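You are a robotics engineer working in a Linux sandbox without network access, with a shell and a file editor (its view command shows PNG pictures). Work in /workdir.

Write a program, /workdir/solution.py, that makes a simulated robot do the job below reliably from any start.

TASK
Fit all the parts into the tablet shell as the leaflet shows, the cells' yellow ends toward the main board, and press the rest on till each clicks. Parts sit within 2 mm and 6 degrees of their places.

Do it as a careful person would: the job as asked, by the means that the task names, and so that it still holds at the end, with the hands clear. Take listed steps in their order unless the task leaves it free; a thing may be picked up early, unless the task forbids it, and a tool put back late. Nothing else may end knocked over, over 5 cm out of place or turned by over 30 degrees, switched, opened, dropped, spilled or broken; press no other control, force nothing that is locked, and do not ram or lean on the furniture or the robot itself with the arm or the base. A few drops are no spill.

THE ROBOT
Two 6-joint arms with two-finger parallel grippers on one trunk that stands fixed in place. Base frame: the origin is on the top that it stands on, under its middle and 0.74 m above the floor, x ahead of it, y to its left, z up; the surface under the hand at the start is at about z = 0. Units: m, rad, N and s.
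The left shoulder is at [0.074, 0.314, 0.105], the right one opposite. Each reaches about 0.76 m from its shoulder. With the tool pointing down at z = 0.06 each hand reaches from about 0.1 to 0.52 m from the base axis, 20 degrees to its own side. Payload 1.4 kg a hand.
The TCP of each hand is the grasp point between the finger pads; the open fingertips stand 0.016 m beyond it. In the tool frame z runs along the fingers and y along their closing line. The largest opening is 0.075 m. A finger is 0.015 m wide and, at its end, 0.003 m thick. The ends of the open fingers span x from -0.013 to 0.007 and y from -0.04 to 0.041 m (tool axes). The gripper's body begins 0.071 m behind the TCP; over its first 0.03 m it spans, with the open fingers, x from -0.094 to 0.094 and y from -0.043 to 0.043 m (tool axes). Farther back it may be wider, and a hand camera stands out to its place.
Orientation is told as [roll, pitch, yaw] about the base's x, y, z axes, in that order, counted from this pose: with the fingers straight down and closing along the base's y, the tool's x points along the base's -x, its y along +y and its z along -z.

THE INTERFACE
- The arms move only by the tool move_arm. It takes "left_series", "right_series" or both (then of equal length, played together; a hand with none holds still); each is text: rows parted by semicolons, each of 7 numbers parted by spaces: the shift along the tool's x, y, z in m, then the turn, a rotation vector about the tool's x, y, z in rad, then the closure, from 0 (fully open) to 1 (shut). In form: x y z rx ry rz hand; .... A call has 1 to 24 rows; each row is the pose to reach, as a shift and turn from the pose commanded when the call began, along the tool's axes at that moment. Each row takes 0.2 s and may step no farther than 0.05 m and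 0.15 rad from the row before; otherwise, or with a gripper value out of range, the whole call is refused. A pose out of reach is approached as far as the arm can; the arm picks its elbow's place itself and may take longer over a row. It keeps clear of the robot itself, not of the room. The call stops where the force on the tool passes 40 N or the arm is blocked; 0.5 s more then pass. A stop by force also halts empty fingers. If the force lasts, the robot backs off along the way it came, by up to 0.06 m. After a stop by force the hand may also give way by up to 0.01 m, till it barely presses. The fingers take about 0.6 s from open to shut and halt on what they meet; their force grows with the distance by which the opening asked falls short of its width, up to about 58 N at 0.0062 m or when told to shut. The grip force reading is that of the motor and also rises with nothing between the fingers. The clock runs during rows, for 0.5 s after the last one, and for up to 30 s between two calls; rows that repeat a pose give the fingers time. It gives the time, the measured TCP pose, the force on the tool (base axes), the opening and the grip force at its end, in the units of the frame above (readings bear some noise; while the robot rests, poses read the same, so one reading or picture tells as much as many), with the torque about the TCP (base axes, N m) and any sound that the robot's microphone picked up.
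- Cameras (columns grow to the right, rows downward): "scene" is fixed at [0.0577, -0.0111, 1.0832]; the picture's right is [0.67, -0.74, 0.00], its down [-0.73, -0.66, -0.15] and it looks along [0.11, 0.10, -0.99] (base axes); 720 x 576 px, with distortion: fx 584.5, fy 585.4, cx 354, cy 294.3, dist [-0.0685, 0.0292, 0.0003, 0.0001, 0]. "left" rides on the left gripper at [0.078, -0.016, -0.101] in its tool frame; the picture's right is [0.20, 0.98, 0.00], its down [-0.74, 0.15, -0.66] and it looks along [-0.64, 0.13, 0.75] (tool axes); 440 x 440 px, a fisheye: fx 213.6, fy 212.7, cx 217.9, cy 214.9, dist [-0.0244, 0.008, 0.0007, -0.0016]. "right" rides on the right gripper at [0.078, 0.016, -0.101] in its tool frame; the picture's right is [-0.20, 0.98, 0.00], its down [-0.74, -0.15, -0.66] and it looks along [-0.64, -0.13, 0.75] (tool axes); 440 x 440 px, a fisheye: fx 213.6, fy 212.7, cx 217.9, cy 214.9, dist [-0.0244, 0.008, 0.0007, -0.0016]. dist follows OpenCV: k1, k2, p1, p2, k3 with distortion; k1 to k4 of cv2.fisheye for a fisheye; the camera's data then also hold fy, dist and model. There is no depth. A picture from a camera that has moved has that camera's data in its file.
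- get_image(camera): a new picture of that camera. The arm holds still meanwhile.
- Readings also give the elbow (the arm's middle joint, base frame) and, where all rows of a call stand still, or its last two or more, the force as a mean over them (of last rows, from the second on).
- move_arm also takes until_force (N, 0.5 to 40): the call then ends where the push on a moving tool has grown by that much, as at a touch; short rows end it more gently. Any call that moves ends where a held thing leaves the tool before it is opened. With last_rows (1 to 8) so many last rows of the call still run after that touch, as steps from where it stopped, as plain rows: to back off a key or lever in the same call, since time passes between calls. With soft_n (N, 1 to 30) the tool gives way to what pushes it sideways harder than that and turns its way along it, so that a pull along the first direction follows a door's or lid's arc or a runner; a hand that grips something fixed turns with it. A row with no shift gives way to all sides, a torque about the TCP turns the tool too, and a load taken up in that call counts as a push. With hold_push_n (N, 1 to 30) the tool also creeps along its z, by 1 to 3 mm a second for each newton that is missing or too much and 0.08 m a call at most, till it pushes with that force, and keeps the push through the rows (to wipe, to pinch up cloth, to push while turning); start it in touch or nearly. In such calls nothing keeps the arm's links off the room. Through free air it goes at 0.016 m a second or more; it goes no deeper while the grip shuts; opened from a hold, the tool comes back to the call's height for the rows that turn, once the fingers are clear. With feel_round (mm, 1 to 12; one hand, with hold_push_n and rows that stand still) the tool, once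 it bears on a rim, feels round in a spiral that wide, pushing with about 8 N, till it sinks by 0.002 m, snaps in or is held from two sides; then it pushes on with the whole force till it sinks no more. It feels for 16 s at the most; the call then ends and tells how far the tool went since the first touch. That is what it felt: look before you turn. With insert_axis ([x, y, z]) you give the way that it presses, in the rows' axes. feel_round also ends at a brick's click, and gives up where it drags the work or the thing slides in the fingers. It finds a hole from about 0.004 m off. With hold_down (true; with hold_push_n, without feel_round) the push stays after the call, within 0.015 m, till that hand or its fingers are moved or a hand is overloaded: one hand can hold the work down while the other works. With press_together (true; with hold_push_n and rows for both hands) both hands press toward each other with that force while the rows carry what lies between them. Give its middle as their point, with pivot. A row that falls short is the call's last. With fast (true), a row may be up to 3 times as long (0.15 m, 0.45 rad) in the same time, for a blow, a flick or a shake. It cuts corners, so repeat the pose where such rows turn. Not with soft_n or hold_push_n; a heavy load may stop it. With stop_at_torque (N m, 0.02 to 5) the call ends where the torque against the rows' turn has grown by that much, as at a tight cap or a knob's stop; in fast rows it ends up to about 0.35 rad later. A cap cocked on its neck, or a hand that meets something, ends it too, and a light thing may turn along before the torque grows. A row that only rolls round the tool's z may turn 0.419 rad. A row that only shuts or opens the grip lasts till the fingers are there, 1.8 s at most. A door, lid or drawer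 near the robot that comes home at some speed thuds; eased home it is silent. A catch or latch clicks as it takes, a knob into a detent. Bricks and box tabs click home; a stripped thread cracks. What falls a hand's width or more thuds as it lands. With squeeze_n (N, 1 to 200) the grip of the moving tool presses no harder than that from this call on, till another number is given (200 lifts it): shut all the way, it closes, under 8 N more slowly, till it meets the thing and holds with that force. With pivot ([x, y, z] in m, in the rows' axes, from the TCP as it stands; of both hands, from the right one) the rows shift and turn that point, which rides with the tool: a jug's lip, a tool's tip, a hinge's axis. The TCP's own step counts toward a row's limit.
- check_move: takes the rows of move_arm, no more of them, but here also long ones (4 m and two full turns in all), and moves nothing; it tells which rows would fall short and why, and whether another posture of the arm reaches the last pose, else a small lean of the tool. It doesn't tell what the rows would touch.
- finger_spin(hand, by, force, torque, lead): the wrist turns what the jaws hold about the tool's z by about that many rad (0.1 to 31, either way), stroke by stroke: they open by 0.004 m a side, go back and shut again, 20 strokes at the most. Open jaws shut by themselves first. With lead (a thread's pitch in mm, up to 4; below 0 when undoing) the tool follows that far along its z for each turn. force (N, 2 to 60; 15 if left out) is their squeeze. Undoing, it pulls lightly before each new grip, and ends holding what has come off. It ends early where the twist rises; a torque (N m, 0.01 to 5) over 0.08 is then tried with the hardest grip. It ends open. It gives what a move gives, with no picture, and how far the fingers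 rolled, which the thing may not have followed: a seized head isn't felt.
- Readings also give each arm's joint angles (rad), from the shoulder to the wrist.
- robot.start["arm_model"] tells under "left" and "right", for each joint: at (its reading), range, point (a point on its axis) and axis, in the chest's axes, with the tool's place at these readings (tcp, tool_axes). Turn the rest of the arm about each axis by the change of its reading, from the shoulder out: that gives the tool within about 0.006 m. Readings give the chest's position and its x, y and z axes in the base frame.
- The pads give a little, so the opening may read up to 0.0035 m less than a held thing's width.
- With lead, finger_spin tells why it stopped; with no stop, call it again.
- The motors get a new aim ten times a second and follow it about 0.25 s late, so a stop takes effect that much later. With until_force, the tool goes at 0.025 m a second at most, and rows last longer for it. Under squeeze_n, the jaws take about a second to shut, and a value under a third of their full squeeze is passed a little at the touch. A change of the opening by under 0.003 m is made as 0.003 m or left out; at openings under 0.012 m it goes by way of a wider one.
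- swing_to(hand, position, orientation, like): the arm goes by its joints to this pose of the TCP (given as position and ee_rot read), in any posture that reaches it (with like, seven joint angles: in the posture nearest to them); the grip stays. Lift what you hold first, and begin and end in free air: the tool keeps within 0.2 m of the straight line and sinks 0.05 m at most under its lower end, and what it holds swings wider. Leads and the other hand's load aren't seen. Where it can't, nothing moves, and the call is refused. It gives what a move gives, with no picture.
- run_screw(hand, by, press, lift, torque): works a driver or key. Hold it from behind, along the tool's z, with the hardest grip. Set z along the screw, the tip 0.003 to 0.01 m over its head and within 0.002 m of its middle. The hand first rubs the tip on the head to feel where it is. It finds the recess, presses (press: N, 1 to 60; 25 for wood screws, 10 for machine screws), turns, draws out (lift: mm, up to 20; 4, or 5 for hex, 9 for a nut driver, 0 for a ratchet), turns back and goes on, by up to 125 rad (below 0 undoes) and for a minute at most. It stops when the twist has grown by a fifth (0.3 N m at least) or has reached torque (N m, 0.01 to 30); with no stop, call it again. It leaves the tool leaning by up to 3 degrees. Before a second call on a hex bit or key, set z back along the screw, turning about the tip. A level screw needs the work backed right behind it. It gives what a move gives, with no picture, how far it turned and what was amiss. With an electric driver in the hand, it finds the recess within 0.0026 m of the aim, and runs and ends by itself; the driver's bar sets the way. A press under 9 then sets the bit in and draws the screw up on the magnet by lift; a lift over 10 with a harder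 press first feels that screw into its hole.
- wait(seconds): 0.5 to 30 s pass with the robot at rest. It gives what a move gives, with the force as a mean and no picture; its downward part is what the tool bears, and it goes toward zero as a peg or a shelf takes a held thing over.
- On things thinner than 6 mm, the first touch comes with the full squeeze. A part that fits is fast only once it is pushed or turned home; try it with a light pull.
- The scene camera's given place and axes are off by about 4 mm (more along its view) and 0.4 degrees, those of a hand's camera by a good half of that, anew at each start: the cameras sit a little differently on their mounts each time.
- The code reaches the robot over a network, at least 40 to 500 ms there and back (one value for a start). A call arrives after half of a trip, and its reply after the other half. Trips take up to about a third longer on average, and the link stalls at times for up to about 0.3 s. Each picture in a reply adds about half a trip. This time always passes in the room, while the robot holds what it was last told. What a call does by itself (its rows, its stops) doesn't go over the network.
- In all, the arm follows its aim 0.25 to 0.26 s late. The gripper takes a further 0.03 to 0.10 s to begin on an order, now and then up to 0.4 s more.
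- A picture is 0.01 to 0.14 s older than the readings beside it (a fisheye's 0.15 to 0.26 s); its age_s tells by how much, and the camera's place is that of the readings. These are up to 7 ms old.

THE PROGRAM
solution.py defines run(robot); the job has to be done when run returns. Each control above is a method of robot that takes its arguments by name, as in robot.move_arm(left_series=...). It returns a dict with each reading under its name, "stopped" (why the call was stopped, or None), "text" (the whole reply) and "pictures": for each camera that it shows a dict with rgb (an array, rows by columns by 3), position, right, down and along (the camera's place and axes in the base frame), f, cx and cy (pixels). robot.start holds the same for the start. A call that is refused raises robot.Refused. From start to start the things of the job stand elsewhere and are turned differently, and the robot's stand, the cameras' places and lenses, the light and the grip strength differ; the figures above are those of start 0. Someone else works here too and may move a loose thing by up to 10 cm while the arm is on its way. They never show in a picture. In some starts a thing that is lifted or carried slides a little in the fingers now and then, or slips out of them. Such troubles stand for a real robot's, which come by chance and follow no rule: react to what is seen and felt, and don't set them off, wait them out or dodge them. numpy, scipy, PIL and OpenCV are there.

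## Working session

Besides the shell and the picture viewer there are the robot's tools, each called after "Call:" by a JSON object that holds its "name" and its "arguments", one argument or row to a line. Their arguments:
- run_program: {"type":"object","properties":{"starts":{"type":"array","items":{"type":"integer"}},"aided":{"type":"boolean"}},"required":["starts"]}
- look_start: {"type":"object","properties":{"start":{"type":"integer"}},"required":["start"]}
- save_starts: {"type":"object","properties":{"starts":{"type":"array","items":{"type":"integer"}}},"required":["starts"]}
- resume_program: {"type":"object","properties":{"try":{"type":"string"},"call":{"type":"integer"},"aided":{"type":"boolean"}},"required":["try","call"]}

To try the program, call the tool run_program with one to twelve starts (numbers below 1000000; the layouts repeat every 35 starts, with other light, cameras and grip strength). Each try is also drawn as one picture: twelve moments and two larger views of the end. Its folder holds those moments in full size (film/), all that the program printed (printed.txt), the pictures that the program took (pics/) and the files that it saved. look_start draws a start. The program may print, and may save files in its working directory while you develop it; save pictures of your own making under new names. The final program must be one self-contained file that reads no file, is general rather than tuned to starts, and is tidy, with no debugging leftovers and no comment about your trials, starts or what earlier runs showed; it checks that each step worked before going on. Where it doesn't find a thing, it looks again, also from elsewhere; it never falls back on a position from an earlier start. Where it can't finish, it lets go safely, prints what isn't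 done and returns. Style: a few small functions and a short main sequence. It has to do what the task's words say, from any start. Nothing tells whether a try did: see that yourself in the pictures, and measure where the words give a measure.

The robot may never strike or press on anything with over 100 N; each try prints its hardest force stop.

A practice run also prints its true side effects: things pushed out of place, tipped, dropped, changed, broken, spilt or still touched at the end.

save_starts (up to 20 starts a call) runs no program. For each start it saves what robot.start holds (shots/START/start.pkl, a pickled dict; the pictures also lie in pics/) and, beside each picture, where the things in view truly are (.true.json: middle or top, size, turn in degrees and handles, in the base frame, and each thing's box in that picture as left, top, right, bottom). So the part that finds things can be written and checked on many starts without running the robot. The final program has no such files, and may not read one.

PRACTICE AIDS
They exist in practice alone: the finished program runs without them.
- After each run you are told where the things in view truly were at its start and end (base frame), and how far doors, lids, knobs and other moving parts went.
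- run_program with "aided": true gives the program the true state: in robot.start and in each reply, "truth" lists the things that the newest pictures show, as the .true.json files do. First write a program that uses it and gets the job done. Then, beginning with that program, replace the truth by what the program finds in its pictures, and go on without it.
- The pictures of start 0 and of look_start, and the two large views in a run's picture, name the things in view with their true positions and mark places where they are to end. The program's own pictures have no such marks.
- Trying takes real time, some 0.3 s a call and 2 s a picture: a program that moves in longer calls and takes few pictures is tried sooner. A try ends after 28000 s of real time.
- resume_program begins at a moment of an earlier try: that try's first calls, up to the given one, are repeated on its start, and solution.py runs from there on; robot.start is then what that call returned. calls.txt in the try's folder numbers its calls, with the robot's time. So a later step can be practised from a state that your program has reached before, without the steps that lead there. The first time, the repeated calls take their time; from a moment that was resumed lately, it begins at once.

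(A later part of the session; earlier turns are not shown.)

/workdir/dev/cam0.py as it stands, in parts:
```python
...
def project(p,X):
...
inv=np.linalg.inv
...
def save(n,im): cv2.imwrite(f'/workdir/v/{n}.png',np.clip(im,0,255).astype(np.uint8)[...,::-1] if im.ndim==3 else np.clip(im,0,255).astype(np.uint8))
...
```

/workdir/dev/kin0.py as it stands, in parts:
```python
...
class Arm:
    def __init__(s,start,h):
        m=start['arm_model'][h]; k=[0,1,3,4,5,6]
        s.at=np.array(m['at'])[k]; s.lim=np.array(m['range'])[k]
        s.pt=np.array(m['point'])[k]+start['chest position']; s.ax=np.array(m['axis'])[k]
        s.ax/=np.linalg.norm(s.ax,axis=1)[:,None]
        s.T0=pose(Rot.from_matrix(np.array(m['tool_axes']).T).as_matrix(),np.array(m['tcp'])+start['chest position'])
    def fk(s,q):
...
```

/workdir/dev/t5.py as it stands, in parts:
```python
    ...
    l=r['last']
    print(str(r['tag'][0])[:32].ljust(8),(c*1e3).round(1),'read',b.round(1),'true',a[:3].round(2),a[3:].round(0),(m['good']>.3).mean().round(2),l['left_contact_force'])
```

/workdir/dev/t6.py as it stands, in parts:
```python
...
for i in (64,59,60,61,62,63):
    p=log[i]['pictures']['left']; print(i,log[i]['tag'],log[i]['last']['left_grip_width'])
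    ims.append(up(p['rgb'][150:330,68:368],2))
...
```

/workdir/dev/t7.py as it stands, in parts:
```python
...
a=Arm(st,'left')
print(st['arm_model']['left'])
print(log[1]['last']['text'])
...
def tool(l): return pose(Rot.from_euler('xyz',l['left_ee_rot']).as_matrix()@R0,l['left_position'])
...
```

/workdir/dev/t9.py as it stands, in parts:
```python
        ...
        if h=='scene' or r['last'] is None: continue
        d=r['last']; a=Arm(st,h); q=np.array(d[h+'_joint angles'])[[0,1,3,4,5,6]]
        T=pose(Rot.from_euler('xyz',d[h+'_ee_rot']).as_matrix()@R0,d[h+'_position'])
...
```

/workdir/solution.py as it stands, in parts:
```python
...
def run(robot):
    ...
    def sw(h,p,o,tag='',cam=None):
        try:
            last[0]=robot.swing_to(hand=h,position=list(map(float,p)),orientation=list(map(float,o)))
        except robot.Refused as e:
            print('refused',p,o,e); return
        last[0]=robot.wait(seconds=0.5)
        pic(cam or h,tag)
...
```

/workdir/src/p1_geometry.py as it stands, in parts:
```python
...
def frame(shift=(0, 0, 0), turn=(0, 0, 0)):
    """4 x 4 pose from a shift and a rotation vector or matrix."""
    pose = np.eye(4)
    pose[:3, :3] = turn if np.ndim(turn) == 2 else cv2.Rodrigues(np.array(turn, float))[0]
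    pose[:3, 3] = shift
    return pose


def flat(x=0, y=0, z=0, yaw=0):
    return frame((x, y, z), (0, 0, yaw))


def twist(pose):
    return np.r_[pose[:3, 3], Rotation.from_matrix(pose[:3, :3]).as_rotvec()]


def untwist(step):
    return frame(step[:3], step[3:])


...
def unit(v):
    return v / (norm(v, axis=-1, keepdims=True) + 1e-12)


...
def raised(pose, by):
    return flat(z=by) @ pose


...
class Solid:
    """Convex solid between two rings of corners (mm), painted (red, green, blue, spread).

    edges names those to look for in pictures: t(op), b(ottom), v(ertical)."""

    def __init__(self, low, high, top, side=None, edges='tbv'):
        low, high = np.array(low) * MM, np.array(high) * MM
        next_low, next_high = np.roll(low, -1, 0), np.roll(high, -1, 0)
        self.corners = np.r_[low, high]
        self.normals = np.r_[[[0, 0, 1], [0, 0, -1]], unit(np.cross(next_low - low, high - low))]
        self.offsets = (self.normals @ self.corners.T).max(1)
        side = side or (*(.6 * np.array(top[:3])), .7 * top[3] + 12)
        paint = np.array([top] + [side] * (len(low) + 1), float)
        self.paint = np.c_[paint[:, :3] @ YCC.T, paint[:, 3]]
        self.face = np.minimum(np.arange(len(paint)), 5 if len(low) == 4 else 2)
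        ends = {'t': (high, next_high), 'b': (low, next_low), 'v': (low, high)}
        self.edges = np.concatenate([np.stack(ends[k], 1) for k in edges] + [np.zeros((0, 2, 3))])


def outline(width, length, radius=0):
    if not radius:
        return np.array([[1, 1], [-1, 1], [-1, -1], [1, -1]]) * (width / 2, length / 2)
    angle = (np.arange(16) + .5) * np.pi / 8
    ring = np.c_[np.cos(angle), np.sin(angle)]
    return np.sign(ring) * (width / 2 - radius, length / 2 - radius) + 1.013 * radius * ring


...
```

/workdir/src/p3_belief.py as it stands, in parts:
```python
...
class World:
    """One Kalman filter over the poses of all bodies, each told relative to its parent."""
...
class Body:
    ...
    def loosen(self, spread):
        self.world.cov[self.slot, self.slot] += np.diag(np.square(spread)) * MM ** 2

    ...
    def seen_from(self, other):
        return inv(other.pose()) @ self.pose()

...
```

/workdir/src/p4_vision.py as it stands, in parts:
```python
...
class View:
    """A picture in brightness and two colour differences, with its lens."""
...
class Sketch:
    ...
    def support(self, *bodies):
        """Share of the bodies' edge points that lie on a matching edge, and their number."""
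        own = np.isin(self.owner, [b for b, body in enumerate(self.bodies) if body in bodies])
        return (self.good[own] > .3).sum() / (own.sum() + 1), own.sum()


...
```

```bash
cd /workdir/src
cat > p2_shapes.py <<'E'


# ---------------------------------------------------------------- shapes (dev: parametrised)
ALU=(130,130,137,25); PATCH=(88,88,93,12); BLACK=(38,38,40,10); ORANGE=(215,105,40,20); WHITE=(180,183,183,15); STEEL=(150,148,145,60)
GOLD=(190,160,70,40); BLUE=(35,50,100,20); GREEN=(35,85,55,18); FILM=(190,110,40,20); COPPER=(170,85,40,35); YELLOW=(205,160,45,20); PAPER=(205,203,195,20); DARK=(55,54,54,12); MESH=(115,112,112,25)
RUBBER=(45,44,43,10)
D=dict(floor=18,rim=3.6,sw=244,sh=164,guide_h=2,guide_t=1.5,clear=.35,cellx=40,celly=-14,spx=99,spy=48,camx=70,camy=50,boardy=48,chy=-67,inset=1,
       clampx=128,clampy=45,clampw=12,clamph=30,clampz=2,wall=2.5,rib=1.3,bguide=3.1,plate=10,platew=275,plateh=139,
       tw=170,th=236,tz=5,ped=12,pinset=3,lcx=42,lcy=75,lsy=-15,lky=-85,tw2=170,th2=236,rbx=-22,rby=93,rhx=-25,rhy=37,rcy=-13,rcx=5,rchx=-47.5,rchy=-81,rsx=18,rlx=65.5,rly=54,
       sp_h=6,sp_mw=14.4,sp_mh=20.5,lc_h=5,lc_H=6.5,lc_d=11.2,sc_h=4.5,sc_H=6,sc_d=8,mo_h=4.2,mo_d=5,can_h=2,hs_h=1,
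       rb_w=10,rb_h=2,rb_p=8,rb_f=1.,rb_f0=.5,ch_t=1.5,ch_bx=17,ch_bw=7,ch_bh=12,ch_bz=3.5,ch_uw=9,ch_uh=7,ch_uy=-5,ch_uz=4.5,ch_cy=4,ch_cw=12,ch_ch=5,ch_cz=2.5,
       ce_h=4.5,ce_y=9,ce_wy=-20.5,ce_wh=8.4,mb_t=1.5,mb_lx=-24,mb_sx=22,mb_fy=6,mb_fz=2.5,mb_fw=1.9,mb_cx=40,mb_cy=-11.5,mb_cw=12,mb_ch=5,mb_cz=3,mb_fi=0,mb_gw=9,mb_gh=2,
       fa_z=16,fa_x0=-2,fa_x1=2,fa_y0=0,fa_y1=2.5,fb_z=-8,fb_x0=-9,fb_x1=3,fb_y0=0,fb_y1=6,fc_z=-58,fc_x0=-24,fc_x1=3,fc_y0=3,fc_y1=23)
def finger_shape(side,D=D):
    def ring(k):
        x0,x1,y0,y1,z=[D[f'f{k}_{n}'] for n in ('x0','x1','y0','y1','z')]
        return np.c_[outline(x1-x0,y1-y0)+((x0+x1)/2,side*(y0+y1)/2),[z]*4]
    return [Solid(ring('b'),ring('a'),RUBBER,RUBBER,'tv'),Solid(ring('c'),ring('b'),RUBBER,RUBBER,'v')]
def shell_shape(D=D):
    g=type('G',(),D); z=g.floor
    S=[box(0,0,g.platew,g.plateh,0,g.plate,(55,53,53,12),edges='t'),box(0,0,g.sw,g.sh,z-2,z,ALU,radius=10,edges='')]
    for s in (-1,1):
        S+=[box(s*(g.sw-g.wall)/2,0,g.wall,g.sh-20,z-2,z+g.rim,ALU,edges='t'),box(0,s*(g.sh-g.wall)/2,g.sw-20,g.wall,z-2,z+g.rim,ALU,edges='t')]
        S+=[box(s*g.clampx,t*g.clampy,g.clampw,g.clamph,g.plate,z+g.clampz,ORANGE,edges='t') for t in (-1,1)]
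    seats=[(s*g.cellx,g.celly,55,66) for s in (-1,1)]+[(s*g.spx,t*g.spy,20,34) for s in (-1,1) for t in (-1,1)]
    seats+=[(-g.camx,g.camy,15,15),(g.camx,g.camy,11,11),(-g.spx,0,12,12),(0,g.chy,44,16),(0,g.boardy,104,32)]
    S+=[box(x,g.boardy,8,28,z,z+g.rib,ALU) for x in (-44,0,44)]
    for x,y,w,h in seats:
        S.append(box(x,y,w-2*g.inset,h-2*g.inset,z,z+.05,PATCH))
        a,b=w/2+g.clear,h/2+g.clear; t=g.guide_t; la,lb=min(7,w*.3),min(7,h*.3); top=z+(g.guide_h if w<100 else g.bguide)
        for sx in (-1,1):
            for sy in (-1,1):
                S+=[box(x+sx*(a+t-(la+t)/2),y+sy*(b+t/2),la+t,t,z,top,BLACK,BLACK,edges='t'),box(x+sx*(a+t/2),y+sy*(b-lb/2),t,lb,z,top,BLACK,BLACK,edges='t')]
    return S
SIZE=dict(speaker=(20,34),large=(15,15),small=(11,11),motor=(12,12),cell=(55,66),board=(104,32),charger=(44,16),longcan=(30,16),shortcan=(22,16),longrib=(12,108),shortrib=(12,30),spreader=(80,18))
def stands(D=D):
    g=type('G',(),D)
    return dict(trayL=[('cell',s*g.lcx,g.lcy,0) for s in (-1,1)]+[('speaker',x,g.lsy,0) for x in (-66,-22,22,66)]+[('motor',-50,g.lky,0),('large',0,g.lky,0),('small',50,g.lky,0)],
      trayR=[('board',g.rbx,g.rby,0),('spreader',g.rhx,g.rhy,0),('longcan',g.rcx,g.rcy,0),('shortcan',g.rcx-60,g.rcy,0),('charger',g.rchx,g.rchy,180),('shortrib',g.rsx,g.rchy,0),('shortrib',g.rsx+44,g.rchy,0),('longrib',g.rlx,g.rly,0)])
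def part_shape(kind,D=D,at=(0,0,0),sg=1):
    g=type('G',(),D)
    def b(x,y,w,h,z0,z1,*a,r=0,**k): return box(sg*x+at[0],sg*y+at[1],w,h,z0+at[2],z1+at[2],*a,radius=r,**k)
    def ribbon(L): return [b(0,0,g.rb_w,L-2*g.rb_p,g.rb_f0,g.rb_f,FILM)]+[b(0,s*(L-g.rb_p)/2,12,g.rb_p,0,g.rb_h,STEEL) for s in (-1,1)]
    def socket(x,y,w,h,z0,z1): return [b(x,y,w,h,z0,z1,BLACK),b(x,y,g.mb_gw,g.mb_gh,z1,z1+.05,GOLD)]
    def fence(x,w): return [b(x,g.mb_fy,w-2*g.mb_fi,16-2*g.mb_fi,g.mb_t,g.mb_fz,STEEL),b(x,g.mb_fy,w-2*g.mb_fi-2*g.mb_fw,16-2*g.mb_fi-2*g.mb_fw,g.mb_fz,g.mb_fz+.05,BLACK)]
    return dict(speaker=lambda:[b(0,0,20,34,0,g.sp_h,DARK,BLACK),b(0,0,g.sp_mw,g.sp_mh,g.sp_h,g.sp_h+.05,MESH)],
      large=lambda:[b(0,0,15,15,0,g.lc_h,STEEL),b(0,0,g.lc_d,g.lc_d,g.lc_h,g.lc_H,BLACK,BLACK,r=g.lc_d/2)],
      small=lambda:[b(0,0,11,11,0,g.sc_h,STEEL),b(0,0,g.sc_d,g.sc_d,g.sc_h,g.sc_H,BLACK,BLACK,r=g.sc_d/2)],
      motor=lambda:[b(0,0,12,12,0,g.mo_h,GOLD,r=6),b(0,0,g.mo_d,g.mo_d,g.mo_h,g.mo_h+.3,BLACK,r=g.mo_d/2)],
      longcan=lambda:[b(0,0,30,16,0,g.can_h,STEEL)],shortcan=lambda:[b(0,0,22,16,0,g.can_h,STEEL)],spreader=lambda:[b(0,0,80,18,0,g.hs_h,COPPER)],
      longrib=lambda:ribbon(108),shortrib=lambda:ribbon(30),
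      charger=lambda:[b(0,0,44,16,0,g.ch_t,BLUE),b(0,g.ch_uy,g.ch_uw,g.ch_uh,g.ch_t,g.ch_uz,STEEL)]+[b(s*g.ch_bx,0,g.ch_bw,g.ch_bh,g.ch_t,g.ch_bz,DARK) for s in (-1,1)]+socket(0,g.ch_cy,g.ch_cw,g.ch_ch,g.ch_t,g.ch_cz),
      cell=lambda:[b(0,0,55,66,0,g.ce_h,DARK),b(0,33-g.ce_y/2,55,g.ce_y,g.ce_h,g.ce_h+.05,YELLOW),b(0,g.ce_wy,55,g.ce_wh,g.ce_h,g.ce_h+.05,PAPER)],
      board=lambda:[b(0,0,104,32,0,g.mb_t,GREEN)]+fence(g.mb_lx,30)+fence(g.mb_sx,22)+sum([socket(s*g.mb_cx,g.mb_cy,g.mb_cw,g.mb_ch,g.mb_t,g.mb_cz) for s in (-1,0,1)],[]))[kind]()
def tray_shape(name,D=D,full=False):
    g=type('G',(),D); w,h=(g.tw,g.th) if name=='trayL' else (g.tw2,g.th2)
    S=[box(0,0,w,h,0,g.tz,WHITE,edges='t')]
    for k,x,y,a in stands(D)[name]:
        S.append(box(x,y,SIZE[k][0]-2*g.pinset,SIZE[k][1]-2*g.pinset,g.tz,g.ped,WHITE))
        if full and k not in ('cell','board'): S+=part_shape(k,D,(x,y,g.ped),-1 if a else 1)
    return S
E
cat > p5_arm.py <<'E'


# ---------------------------------------------------------------- arms

DOWN = np.diag([-1., 1, -1, 1])
OPEN = .075
JOINTS = [0, 1, 3, 4, 5, 6]


def camera_pose(picture):
    axes = np.transpose([picture['right'], picture['down'], picture['along']])
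    return frame(picture['position'], Rotation.from_matrix(axes).as_matrix())


class Linkage(Body):
    """The tool where the joint readings put it once their unknown offsets are added."""

    def __init__(self, world, model, chest):
        super().__init__(world, None, np.eye(4), [60] * 6)
        axes, points = unit(np.array(model['axis'])[JOINTS]), np.array(model['point'])[JOINTS] + chest
        self.rest, self.limits = np.array(model['at'])[JOINTS], np.array(model['range'])[JOINTS].T
        self.tcp = frame(np.add(model['tcp'], chest), Rotation.from_matrix(np.transpose(model['tool_axes'])).as_matrix())
        self.screws = np.zeros((6, 4, 4))
        self.screws[:, :3, :3] = np.cross(np.eye(3), axes[:, None])
        self.screws[:, :3, 3] = np.cross(points, axes)
        self.base, self.angles, self.offsets = points[0], self.rest, np.zeros(6)

    def nudge(self, step):
        self.offsets = self.offsets + step
        self.local, self.basis = self.forward(self.angles + self.offsets)

    def forward(self, angles):
        """Tool poses and Jacobians (tool axes) for any number of postures."""
        turn = (angles - self.rest)[..., None, None]
        links = np.eye(4) + np.sin(turn) * self.screws + (1 - np.cos(turn)) * (self.screws @ self.screws)
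        pose, columns = np.broadcast_to(self.tcp, links.shape[:-3] + (4, 4)), []
        for k in reversed(range(6)):
            columns.insert(0, (inv(pose) @ self.screws[k] @ pose)[..., [0, 1, 2, 2, 0, 1], [3, 3, 3, 1, 2, 0]])
            pose = links[..., k, :, :] @ pose
        return pose, np.stack(columns, -1)

    def inverse(self, goals, angles=None):
        """Elbow-up postures for any number of tool poses; nan where there is none."""
        if angles is None:
            wrist = (goals @ [-.044, 0, -.17, 1])[..., :3] - self.base
            swing = np.arctan2(wrist[..., 1], wrist[..., 0])
            roll = (np.arctan2(-goals[..., 0, 1], goals[..., 1, 1]) - swing + np.pi) % (2 * np.pi) - np.pi
            angles = np.stack(np.broadcast_arrays(-swing, .4, 1.6, 1.1, np.pi / 2, roll), -1)
        for _ in range(25):
            pose, jacobian = self.forward(angles)
            gap = inv(pose) @ goals
            miss = np.concatenate([gap[..., :3, 3], Rotation.from_matrix(
                gap[..., :3, :3].reshape(-1, 3, 3)).as_rotvec().reshape(*gap.shape[:-2], 3)], -1)
            if abs(miss).max() < 1e-6:
                break
            back = np.swapaxes(jacobian, -1, -2)
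            step = np.linalg.solve(back @ jacobian + 1e-5 * np.eye(6), back @ miss[..., None])[..., 0]
            angles = angles + step / np.maximum(1, abs(step).max(-1, keepdims=True) / .4)
        return np.where(abs(miss).max(-1, keepdims=True) < 1e-4, angles, np.nan)


class Arm:
    def __init__(self, robot, world, side):
        self.robot, self.world, self.side = robot, world, side
        start = robot.start
        self.links = Linkage(world, start['arm_model'][side], np.array(start['chest position']))
        self.tool = Body(world, self.links, np.eye(4), SLOP)
        self.fingers = [Body(world, self.tool, np.eye(4), [0, .2, 0, 0, 0, 0], finger_shape(s)) for s in (-1, 1)]
        self.read(start)
        self.aim, self.opening = self.links.angles, self.width
        mount = inv(self.reading) @ camera_pose(start['pictures'][side])
        self.camera = Body(world, self.tool, mount, [2.5, 2.5, 2.5, 5, 5, 5])
        self.camera.gain = None

    def read(self, reply):
        """Take over a reply's readings; the farther the arm went, the less is known of its play."""
        links, value = self.links, lambda name: np.array(reply[f'{self.side}_{name}'])
        self.reading = frame(value('position'), Rotation.from_euler('xyz', value('ee_rot')).as_matrix()) @ DOWN
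        before, angles = links.angles, links.inverse(self.reading, value('joint angles')[JOINTS])
        links.angles = value('joint angles')[JOINTS] if np.isnan(angles).any() else angles
        links.nudge(0)
        keep, cov = min(.95, np.exp(-norm(links.angles - before))), self.world.cov
        cov[self.tool.slot] *= keep
        cov[:, self.tool.slot] *= keep
        self.tool.local = untwist(keep * twist(self.tool.local))
        self.tool.loosen(np.sqrt(1 - keep ** 2) * SLOP)
        self.width, self.force = float(value('grip_width')), value('contact_force')
        for finger, side in zip(self.fingers, (-1, 1)):
            finger.put(self.tool, flat(y=side * self.width / 2), [0, .2, 0, 0, 0, 0])
        self.reply = reply

    def posture(self, goals):
        """Joint readings at which the tool truly has these poses."""
        return self.links.inverse(goals @ inv(self.tool.local)) - self.links.offsets

    def play(self, postures, opening=None, **options):
        """One row for each posture."""
        self.opening = self.opening if opening is None else opening
        for k in range(0, len(postures), 20):
            chunk = np.array(postures[k:k + 20])
            poses = inv(self.links.forward(self.aim)[0]) @ self.links.forward(chunk)[0]
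            rows = [[*twist(pose), np.clip(1 - self.opening / OPEN, 0, 1)] for pose in poses]
            series = ';'.join(' '.join(f'{value:.6f}' for value in row) for row in rows)
            self.read(self.robot.move_arm(**{self.side + '_series': series}, **options))
            self.aim = chunk[-1]
            if self.reply['stopped']:
                return False
        return True

    def path(self, start, end, rows=1, pace=1.):
        """Postures from start to end, eased at both ends, within the size of a row."""
        while True:
            share = np.linspace(0, 1, rows + 1)[:, None]
            postures = start + (end - start) * (share - .5 * np.sin(2 * np.pi * share) / (2 * np.pi))
            poses = self.links.forward(postures)[0]
            steps = np.array([twist(step) for step in inv(poses[:-1]) @ poses[1:]])
            excess = max(norm(steps[:, :3], axis=1).max() / .048, norm(steps[:, 3:], axis=1).max() / .145) / pace
            if excess <= 1:
                return list(postures[1:])
            rows = max(rows + 1, int(rows * excess))

    def go(self, *goals, rows=1, pace=1., **options):
        postures = [self.aim]
        for goal in goals:
            postures += self.path(postures[-1], self.posture(goal), rows, pace)
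        return self.play(postures[1:], **options)

    def sync(self):
        """Command an absolute pose, so that the commanded pose is known again."""
        pose = self.reading
        self.aim = self.links.angles
        self.read(self.robot.swing_to(hand=self.side, position=pose[:3, 3].tolist(),
                                      orientation=Rotation.from_matrix((pose @ DOWN)[:3, :3]).as_euler('xyz').tolist()))

    def view(self):
        return View(self.robot.get_image(camera=self.side)['pictures'][self.side], self.camera)


SLOP = np.array([2.5, 2.5, 2.5, 12, 12, 12])
E
cat > /workdir/build.py <<'E'
import sys,glob
core=''.join(open(f).read() for f in sorted(glob.glob('/workdir/src/p*.py')))
open('/workdir/dev/core.py','w').write(core)
if len(sys.argv)>1:
    open('/workdir/solution.py','w').write(core+'\n\n'+''.join(open(f).read() for f in sys.argv[1:]))
E
mkdir -p /workdir/exp; cd /workdir/exp
cat > common.py <<'E'
import pickle,time,sys
np.set_printoptions(precision=2,suppress=True,linewidth=220)
class Logged:
    def __init__(s,robot): s.robot=robot; s.start=robot.start; s.Refused=robot.Refused; s.log=[]; s.tag=None
    def __getattr__(s,name):
        def call(**k):
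            r=getattr(s.robot,name)(**k); s.log.append((name,k,r,s.tag)); return r
        return call
    def dump(s): pickle.dump((s.start,s.log),open('log.pkl','wb'))
def tool_at(x,y,z,yaw=0,pitch=0): return flat(x,y,z,yaw)@frame(turn=(0,pitch,0))@DOWN
def run(robot):
    robot=Logged(robot)
    try: experiment(robot)
    finally: robot.dump()
E
cat > e1.py <<'E'
def experiment(robot):
    w=World(); L,R=Arm(robot,w,'left'),Arm(robot,w,'right'); rng=np.random.default_rng(1)
    L.sync(); R.sync(); t0=time.time()
    for a,goal,n in ((L,tool_at(.31,.03,.07),150),(R,tool_at(.3,-.12,.065,1.2),100)):
        a.go(raised(goal,.03),goal); q0=a.aim
        band=np.array([4,14,9,6,6,6])*MM; sign=np.ones(6)
        for k in range(n):
            sign=np.where(rng.random(6)<.3,-sign,sign); sign=np.where(abs(a.links.angles-q0)>.02,np.sign(q0-a.links.angles),sign)
            q=a.links.angles+sign*(band*rng.uniform(.5,1.1,6)+rng.exponential(.004,6))
            rows=int(rng.choice([1,3,6])); robot.tag=(a.side,q,rows)
            a.play([a.aim+(q-a.aim)*(i+1)/rows for i in range(rows)],opening=.03)
            if k>=n-50: robot.get_image(camera=a.side)
        robot.tag=None
        print(time.time()-t0)
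        if a is L: a.go(raised(goal,.03),tool_at(.25,.35,.12))
    # finger views
    robot.tag='fing'
    R.go(tool_at(.27,-.1,.11,1.2),tool_at(.27,-.08,.13,1.5,-1.3),opening=.06)
    for g in (tool_at(.27,.1,.17,-1.57,-.5),tool_at(.27,.06,.2,-1.2,-.5),tool_at(.22,.06,.17,-1.,-.5)):
        if np.isnan(L.posture(g)).any(): continue
        print(L.go(g),L.reply['stopped']); L.view(); R.view()
E
cd /workdir; python3 build.py exp/common.py exp/e1.py; cd dev; python3 -c "
from core import *
import pickle,time
class Rb: start=pickle.load(open('../shots/1/start.pkl','rb'))
w=World();a=Arm(Rb,w,'left');b=Arm(Rb,w,'right')
def tool_at(x,y,z,yaw=0,pitch=0): return flat(x,y,z,yaw)@frame(turn=(0,pitch,0))@DOWN
np.set_printoptions(precision=3,suppress=True)
print(a.links.angles,Rb.start['left_joint angles'])
t=time.time()
for g in (tool_at(.31,.03,.07),tool_at(.27,.1,.17,-1.57,-.5),tool_at(.27,.06,.2,-1.2,-.5),tool_at(.22,.06,.17,-1.,-.5)): print(a.posture(g))
print(b.posture(tool_at(.27,-.08,.13,1.5,-1.3)),b.posture(tool_at(.3,-.12,.065,1.2)),time.time()-t)
"
```

```text
[0.008 0.439 1.372 1.343 1.566 0.01 ] [0.007, 0.438, 0.0, 1.374, 1.342, 1.566, 0.009]
[0.743 0.507 1.405 1.23  1.571 0.743]
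[ 0.648 -0.11   1.762  1.171  1.179 -0.858]
[ 0.802 -0.062  1.614  1.123  1.384 -0.353]
[ 0.98  -0.219  1.873  0.987  1.561 -0.017]
[ 0.346 -0.41   2.578  0.003  0.493 -0.544] [ 0.712  0.275  1.75   1.116  1.571 -0.488] 0.006551504135131836
```

```bash
cd /workdir; python3 - <<'E'
s=open('exp/e1.py').read()
s=s[:s.index('    # finger views')]+'''    robot.tag='fing'
    R.go(tool_at(.3,-.12,.1,1.2),tool_at(.3,-.42,.05))
    L.go(tool_at(.2,.42,.08,.6),tool_at(.16,.48,.05,1.))
    for a in (L,R):
        for o in (.075,.06,.04,.02,.008,0):
            a.play([a.aim]*3,opening=o); a.view()
'''
open('exp/e1.py','w').write(s)
E
python3 build.py exp/common.py exp/e1.py
```

```text
(no output)
```

Call:
{"name": "run_program", "arguments": {
  "starts": [1]
}}

```text
start 1: the program ran to its end; ended at 442 s after 381 calls; force stops 0; side effects: none; picture: runs/007_start1/film.png
truly, at the start (base frame, m): battery cell middle [0.285, 0.42, 0.006], turned -137.0 degrees; battery cell middle [0.139, -0.042, 0.002], turned 135.0 degrees; main board middle [0.17, -0.222, 0.002], turned -104.0 degrees; short ribbon middle [0.262, -0.29, 0.013], turned -88.0 degrees; short ribbon middle [0.264, -0.334, 0.013], turned -88.0 degrees; speaker box middle [0.32, 0.311, 0.015], turned -90.0 degrees; speaker box middle [0.32, 0.267, 0.015], turned -90.0 degrees; speaker box middle [0.32, 0.223, 0.015], turned -90.0 degrees; speaker box middle [0.32, 0.179, 0.015], turned -90.0 degrees; large camera middle [0.25, 0.245, 0.015], turned -90.0 degrees; small camera middle [0.25, 0.195, 0.015], turned -90.0 degrees; vibration motor middle [0.25, 0.295, 0.014], turned -90.0 degrees; charging board middle [0.259, -0.224, 0.014], turned 92.0 degrees; long ribbon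 middle [0.399, -0.332, 0.013], turned -88.0 degrees; long shield can middle [0.329, -0.274, 0.013], turned -88.0 degrees; short shield can middle [0.327, -0.214, 0.013], turned -88.0 degrees
truly, at the end (base frame, m): battery cell middle [0.285, 0.42, 0.006], turned -137.0 degrees; battery cell middle [0.139, -0.042, 0.002], turned 135.0 degrees; main board middle [0.17, -0.222, 0.002], turned -104.0 degrees; short ribbon middle [0.262, -0.29, 0.013], turned -88.0 degrees; short ribbon middle [0.264, -0.334, 0.013], turned -88.0 degrees; speaker box middle [0.32, 0.311, 0.015], turned -90.0 degrees; speaker box middle [0.32, 0.267, 0.015], turned -90.0 degrees; speaker box middle [0.32, 0.223, 0.015], turned -90.0 degrees; speaker box middle [0.32, 0.179, 0.015], turned -90.0 degrees; large camera middle [0.25, 0.245, 0.015], turned -90.0 degrees; small camera middle [0.25, 0.195, 0.015], turned -90.0 degrees; vibration motor middle [0.25, 0.295, 0.014], turned -90.0 degrees; charging board middle [0.259, -0.224, 0.014], turned 92.0 degrees; long ribbon middle [0.399, -0.332, 0.013], turned -88.0 degrees; long shield can middle [0.329, -0.274, 0.013], turned -88.0 degrees; short shield can middle [0.327, -0.214, 0.013], turned -88.0 degrees
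181.08538675308228
318.21317052841187
```

```bash
cd /workdir/dev; cat > t10.py <<'E'
from core import *
import pickle
np.set_printoptions(precision=1,suppress=True,linewidth=220)
st,log=pickle.load(open('../runs/007_start1/log.pkl','rb'))
class Rb: start=st
w=World();A={h:Arm(Rb,w,h) for h in('left','right')}
data={h:[] for h in A}
for n,k,r,tag in log:
    if n=='move_arm' and isinstance(tag,tuple):
        a=A[tag[0]]; q0=a.links.angles; a.read(r); data[tag[0]].append(np.r_[q0,a.links.angles,tag[1],tag[2],a.force,r[tag[0]+'_wrist_torque']])
img=np.full((4*220,6*230,3),255,np.uint8)
for i,h in enumerate(A):
    d=np.array(data[h])[1:]; dq=(d[:,6:12]-d[:,:6])*1e3; e0=(d[:,12:18]-d[:,:6])*1e3; e1=(d[:,12:18]-d[:,6:12])*1e3
    for j in range(6):
        for row,(x,y) in enumerate(((e0[:,j],dq[:,j]),(dq[:,j],e1[:,j]))):
            ox,oy=j*230+115,(2*i+row)*220+110; s=(8,3.5,4.5,6,6,6)[j]
            for g in range(-30,31,5):
                if abs(g*s)<110:
                    c=(200,200,200) if g else (0,0,0)
                    cv2.line(img,(ox-110,int(oy-g*s)),(ox+110,int(oy-g*s)),c); cv2.line(img,(int(ox+g*s),oy-105),(int(ox+g*s),oy+105),c)
            for a,b,n in zip(x,y,d[:,18]):
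                if abs(a*s)<112 and abs(b*s)<108: cv2.circle(img,(int(ox+a*s),int(oy-b*s)),2,{1:(255,0,0),3:(0,160,0),6:(0,0,255)}[int(n)],-1)
pickle.dump(data,open('fric.pkl','wb'))
cv2.imwrite('../v/a.png',img[...,::-1])
E
python3 t10.py
```

```text
(no output)
```

View /workdir/v/a.png

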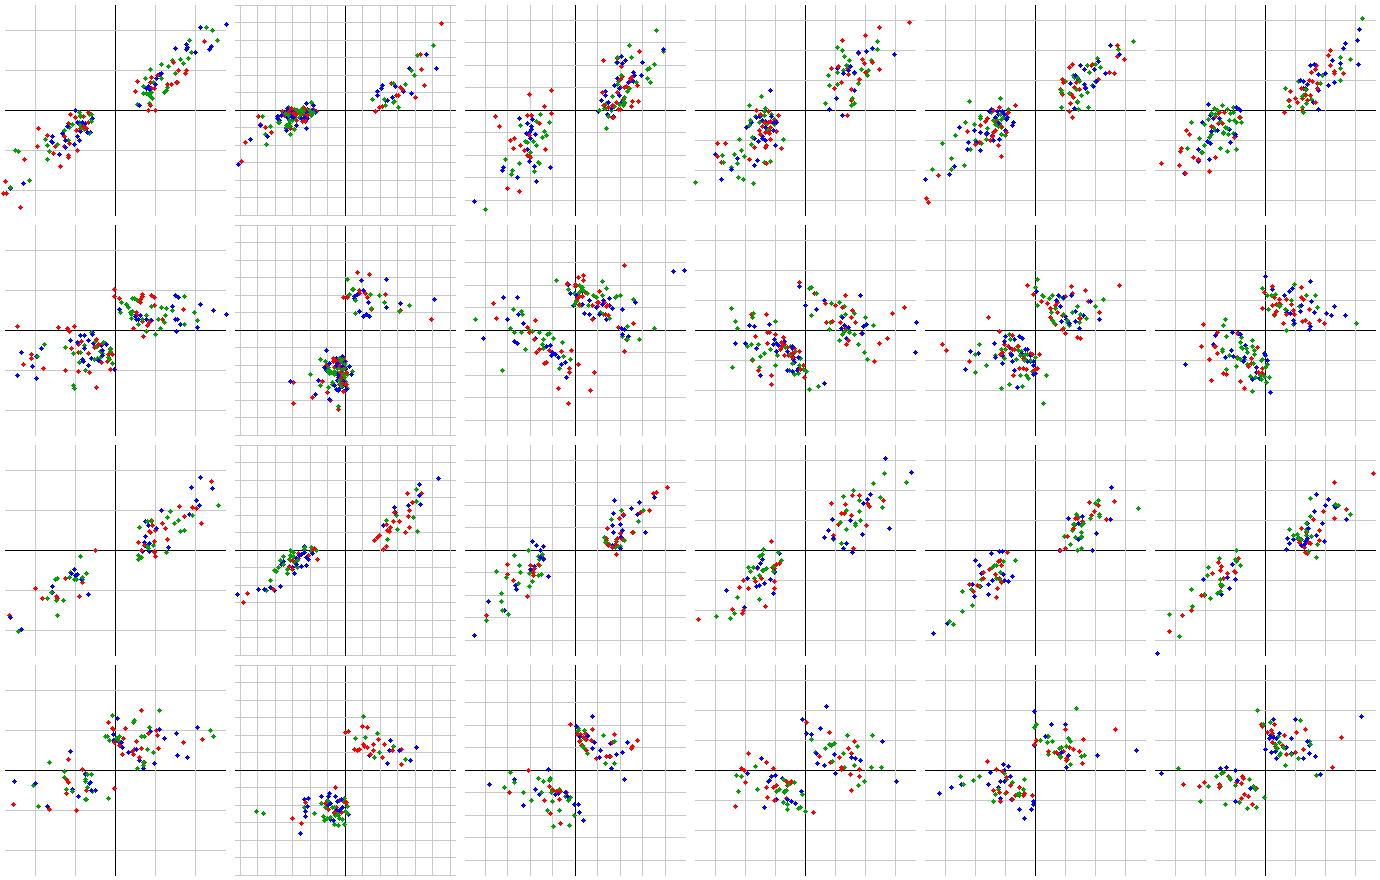

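```bash
cd /workdir/dev; cat > t11.py <<'E'
from core import *
import pickle
np.set_printoptions(precision=2,suppress=True,linewidth=220)
st,log=pickle.load(open('../runs/007_start1/log.pkl','rb'))
class Rb: start=st
w=World();A={h:Arm(Rb,w,h) for h in('left','right')}
data=pickle.load(open('fric.pkl','rb'))
for h in A:
    d=np.array(data[h])[1:]; dq=(d[:,6:12]-d[:,:6])*1e3; e0=(d[:,12:18]-d[:,:6])*1e3; e1=(d[:,12:18]-d[:,6:12])*1e3
    T,J=A[h].links.forward(d[:,6:12]); Rt=np.swapaxes(T[:,:3,:3],1,2)
    W=np.concatenate([Rt@d[:,19:22,None],Rt@d[:,22:25,None]],1); tau=(np.swapaxes(J,1,2)@W)[...,0]
    print(h,'corr e1,tau',[round(np.corrcoef(e1[:,j],tau[:,j])[0,1],2) for j in range(6)],'tau sd',tau.std(0),'e1 sd',e1.std(0))
    for j in range(6):
        X=np.c_[e0,np.sign(e0),np.ones(len(d))]; c=np.linalg.lstsq(X,dq[:,j],rcond=None)[0]; r=dq[:,j]-X@c
        print(j,c,'res',r.std().round(2),'ac',np.corrcoef(r[1:],r[:-1])[0,1].round(2))
    # Cartesian residual
    X=np.c_[e0,np.sign(e0),np.ones(len(d))]; r=dq-X@np.linalg.lstsq(X,dq,rcond=None)[0]
    print('cart res',(J@r[...,None])[...,0].std(0)); print(np.corrcoef(r.T))
E
python3 t11.py
```

```text
left corr e1,tau [np.float64(-0.2), np.float64(0.06), np.float64(-0.5), np.float64(0.01), np.float64(-0.08), np.float64(-0.34)] tau sd [0.18 0.27 0.49 0.34 0.08 0.05] e1 sd [ 2.96 10.1   6.18  3.96  4.66  4.9 ]
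0 [ 0.84 -0.03 -0.01 -0.04  0.01 -0.01 -1.36  0.42  0.02  0.47 -0.22 -0.27  0.37] res 1.35 ac -0.03
1 [ 0.07  0.6  -0.01 -0.03 -0.04  0.01 -0.59 -4.59  0.22  0.37 -0.   -0.12  2.07] res 2.58 ac -0.07
2 [-0.03  0.1   0.76  0.09 -0.09 -0.17 -0.12  0.05 -1.89 -0.49  1.57  1.65 -0.5 ] res 3.65 ac 0.04
3 [ 0.   -0.05 -0.03  0.75  0.05  0.04  0.02 -0.12  0.51 -0.38 -0.84 -0.47  0.62] res 2.7 ac -0.08
4 [ 0.04 -0.04 -0.01 -0.03  0.72 -0.   -0.41  0.49 -0.16  0.14 -1.6  -0.24  0.58] res 2.08 ac -0.09
5 [ 0.06 -0.01  0.04  0.11 -0.02  0.78 -0.71 -0.12 -0.14 -0.79  0.07 -2.29  0.2 ] res 2.17 ac 0.02
cart res [0.59 0.54 0.93 2.77 2.74 2.35]
[[ 1.    0.1  -0.06  0.04  0.53  0.17]
 [ 0.1   1.   -0.44  0.42  0.15  0.12]
 [-0.06 -0.44  1.   -0.71 -0.13 -0.13]
 [ 0.04  0.42 -0.71  1.    0.09  0.1 ]
 [ 0.53  0.15 -0.13  0.09  1.    0.37]
 [ 0.17  0.12 -0.13  0.1   0.37  1.  ]]
right corr e1,tau [np.float64(-0.5), np.float64(-0.25), np.float64(-0.54), np.float64(-0.08), np.float64(-0.27), np.float64(0.08)] tau sd [0.16 0.21 0.37 0.24 0.09 0.04] e1 sd [3.22 9.16 6.49 3.83 4.08 4.15]
0 [ 0.79 -0.06  0.02  0.06  0.    0.09 -1.41  1.06 -0.23 -0.27  0.02 -0.6  -0.86] res 1.4 ac 0.03
1 [ 0.1   0.78 -0.09 -0.07  0.06  0.01 -0.72 -5.83  1.14  0.28 -0.3   0.59  1.96] res 2.41 ac -0.13
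2 [ 0.    0.16  0.99 -0.01 -0.07 -0.04  0.47 -1.99 -6.    0.75  0.26 -0.27  0.17] res 2.56 ac -0.04
3 [ 0.01 -0.1  -0.13  0.9   0.02 -0.04 -0.6   1.58  1.47 -2.    0.04  1.06  0.08] res 2.44 ac -0.06
4 [ 0.03 -0.06  0.04  0.06  0.85 -0.01 -0.31  1.27 -0.26 -0.53 -2.24  0.19 -0.42] res 1.97 ac -0.03
5 [ 0.03 -0.04 -0.02  0.07 -0.09  0.81 -0.6   0.53  0.17 -0.58  0.87 -2.   -0.88] res 1.98 ac 0.03
cart res [0.58 0.51 0.7  2.23 3.17 2.03]
[[ 1.    0.02  0.15  0.03  0.37  0.32]
 [ 0.02  1.   -0.36  0.36  0.03 -0.03]
 [ 0.15 -0.36  1.   -0.56  0.07  0.08]
 [ 0.03  0.36 -0.56  1.    0.04 -0.03]
 [ 0.37  0.03  0.07  0.04  1.    0.31]
 [ 0.32 -0.03  0.08 -0.03  0.31  1.  ]]
```

```bash
cd /workdir/dev; cat > dv.py <<'E'
from core import *
import pickle,time
from cam0 import save,grid,up
np.set_printoptions(precision=2,suppress=True,linewidth=220)
def overlay(sk,k=3,roi=None,view=None,bright=1):
    view=view or sk.view
    im=cv2.resize(np.clip(view.picture['rgb']/view.camera.gain*bright,0,255).astype(np.uint8),None,fx=k,fy=k,interpolation=cv2.INTER_CUBIC)
    if sk is not None:
        uv=(view.project(unit(sk.points)+sk.across*getattr(sk,'shift',np.zeros(len(sk.points)))[:,None]/view.focal)+.5)*k-.5
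        for (u,v),g in zip(uv,getattr(sk,'good',np.ones(len(uv)))):
            cv2.circle(im,(int(u*16),int(v*16)),16,(0,255,0) if g>.3 else (255,255,0) if g>.095 else (255,0,0),-1,cv2.LINE_AA,4)
    return im[roi[1]*k:roi[3]*k,roi[0]*k:roi[2]*k] if roi else im
def load(run):
    import glob
    st,log=pickle.load(open(glob.glob(f'/workdir/runs/{run:03d}_*/log.pkl')[0],'rb'))
    class Rb: start=st
    return Rb,log
E
cat > t12.py <<'E'
from dv import *
Rb,log=load(7)
w=World();A={h:Arm(Rb,w,h) for h in('left','right')}
shell=Body(w,None,flat(.311,-.0085,0,-np.pi/2),[1,1,0,0,0,3],shell_shape())
A['left'].links.offsets=np.array([-.018,.054,-.063,.112,.02,-.024]);A['right'].links.offsets=np.array([.036,-.045,.04,-.048,0,.043])
for a in A.values(): a.links.put(None,a.links.local,[15]*6); a.camera.put(a.tool,a.camera.local,[0]*6)
out={h:[] for h in A};t=time.time()
for n,k,r,tag in log:
    if isinstance(tag,tuple):
        h=tag[0];a=A[h]
        if n=='move_arm': last=r; continue
        a.read(last); a.tool.loosen([1,1,1,4,4,4]); p=r['pictures'][h]
        if not out[h]: a.camera.gain=None
        v=View(p,a.camera); sk=fit(w,v,[shell]+a.fingers,[shell],rough=2 if not out[h] else 1)
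        out[h].append(dict(true=shell.local@a.tool.seen_from(shell),read=a.reading,cam=camera_pose(p)@inv(a.camera.local),q=np.array(last[h+'_joint angles'])[JOINTS],cmd=tag[1],sup=sk.support(shell)[0]))
        if len(out[h])==1: save(h,overlay(sk,2))
print(time.time()-t,[np.round([o['sup'] for o in out[h]][::5],2) for h in A])
pickle.dump(out,open('fr2.pkl','wb'))
E
python3 t12.py; cat > t13.py <<'E'
from dv import *
Rb,log=load(7); w=World();A={h:Arm(Rb,w,h) for h in('left','right')}
out=pickle.load(open('fr2.pkl','rb')); img=np.full((4*200,6*220,3),255,np.uint8)
for i,h in enumerate(A):
    L=A[h].links; g=lambda k:np.array([o[k] for o in out[h]]); q=g('q'); T=g('true'); z=lambda x:(x-x.mean(0))*1e3
    rel=lambda T:z(np.array([twist(inv(T[0])@t) for t in T]))
    for n,X in (('read',g('read')),('cam',g('cam')),('joints',L.forward(q)[0])): print(h,n,'- true',(rel(X)-rel(T)).std(0))
    print('read-joints',(rel(g('read'))-rel(L.forward(q)[0])).std(0),'cam-joints',(rel(g('cam'))-rel(L.forward(q)[0])).std(0))
    qt=L.inverse(T,q); e=z(qt-q); print('joint true-read sd',e.std(0))
    for j in range(6):
        for row,(x,y) in enumerate(((np.diff(q[:,j])*1e3,e[1:,j]),(np.diff(q[:,j])*1e3,(g('cmd')-q)[1:,j]*1e3))):
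            ox,oy=j*220+110,(2*i+row)*200+100; s=6
            for k in range(-15,16,5):
                c=(200,200,200) if k else (0,0,0)
                cv2.line(img,(ox-100,int(oy-k*s)),(ox+100,int(oy-k*s)),c); cv2.line(img,(int(ox+k*s),oy-95),(int(ox+k*s),oy+95),c)
            for a,b in zip(x,y): cv2.circle(img,(int(ox+a*s),int(oy-b*s)),2,(0,0,255) if row else (255,0,0),-1)
save('a',img)
E
python3 t13.py
```

```text
15.10381555557251 [array([0.95, 0.95, 0.94, 0.95, 0.94, 0.95, 0.95, 0.95, 0.94, 0.94]), array([0.88, 0.86, 0.92, 0.91, 0.89, 0.86, 0.88, 0.87, 0.88, 0.89])]
left read - true [0.68 0.99 0.42 1.48 1.7  2.58]
left cam - true [0.68 1.04 0.43 1.5  1.58 2.53]
left joints - true [0.71 1.03 0.44 1.79 1.69 2.68]
read-joints [0.27 0.24 0.3  0.98 1.19 0.92] cam-joints [0.32 0.3  0.33 1.07 1.05 0.81]
joint true-read sd [2.54 1.13 2.18 1.41 1.08 0.99]
right read - true [0.44 0.58 0.26 1.11 0.86 2.37]
right cam - true [0.5  0.55 0.23 0.99 0.99 2.52]
right joints - true [0.53 0.58 0.3  1.02 1.24 2.68]
read-joints [0.24 0.22 0.23 0.83 1.13 0.98] cam-joints [0.27 0.27 0.29 0.9  1.06 1.21]
joint true-read sd [2.26 1.23 0.97 1.52 1.15 1.4 ]
```

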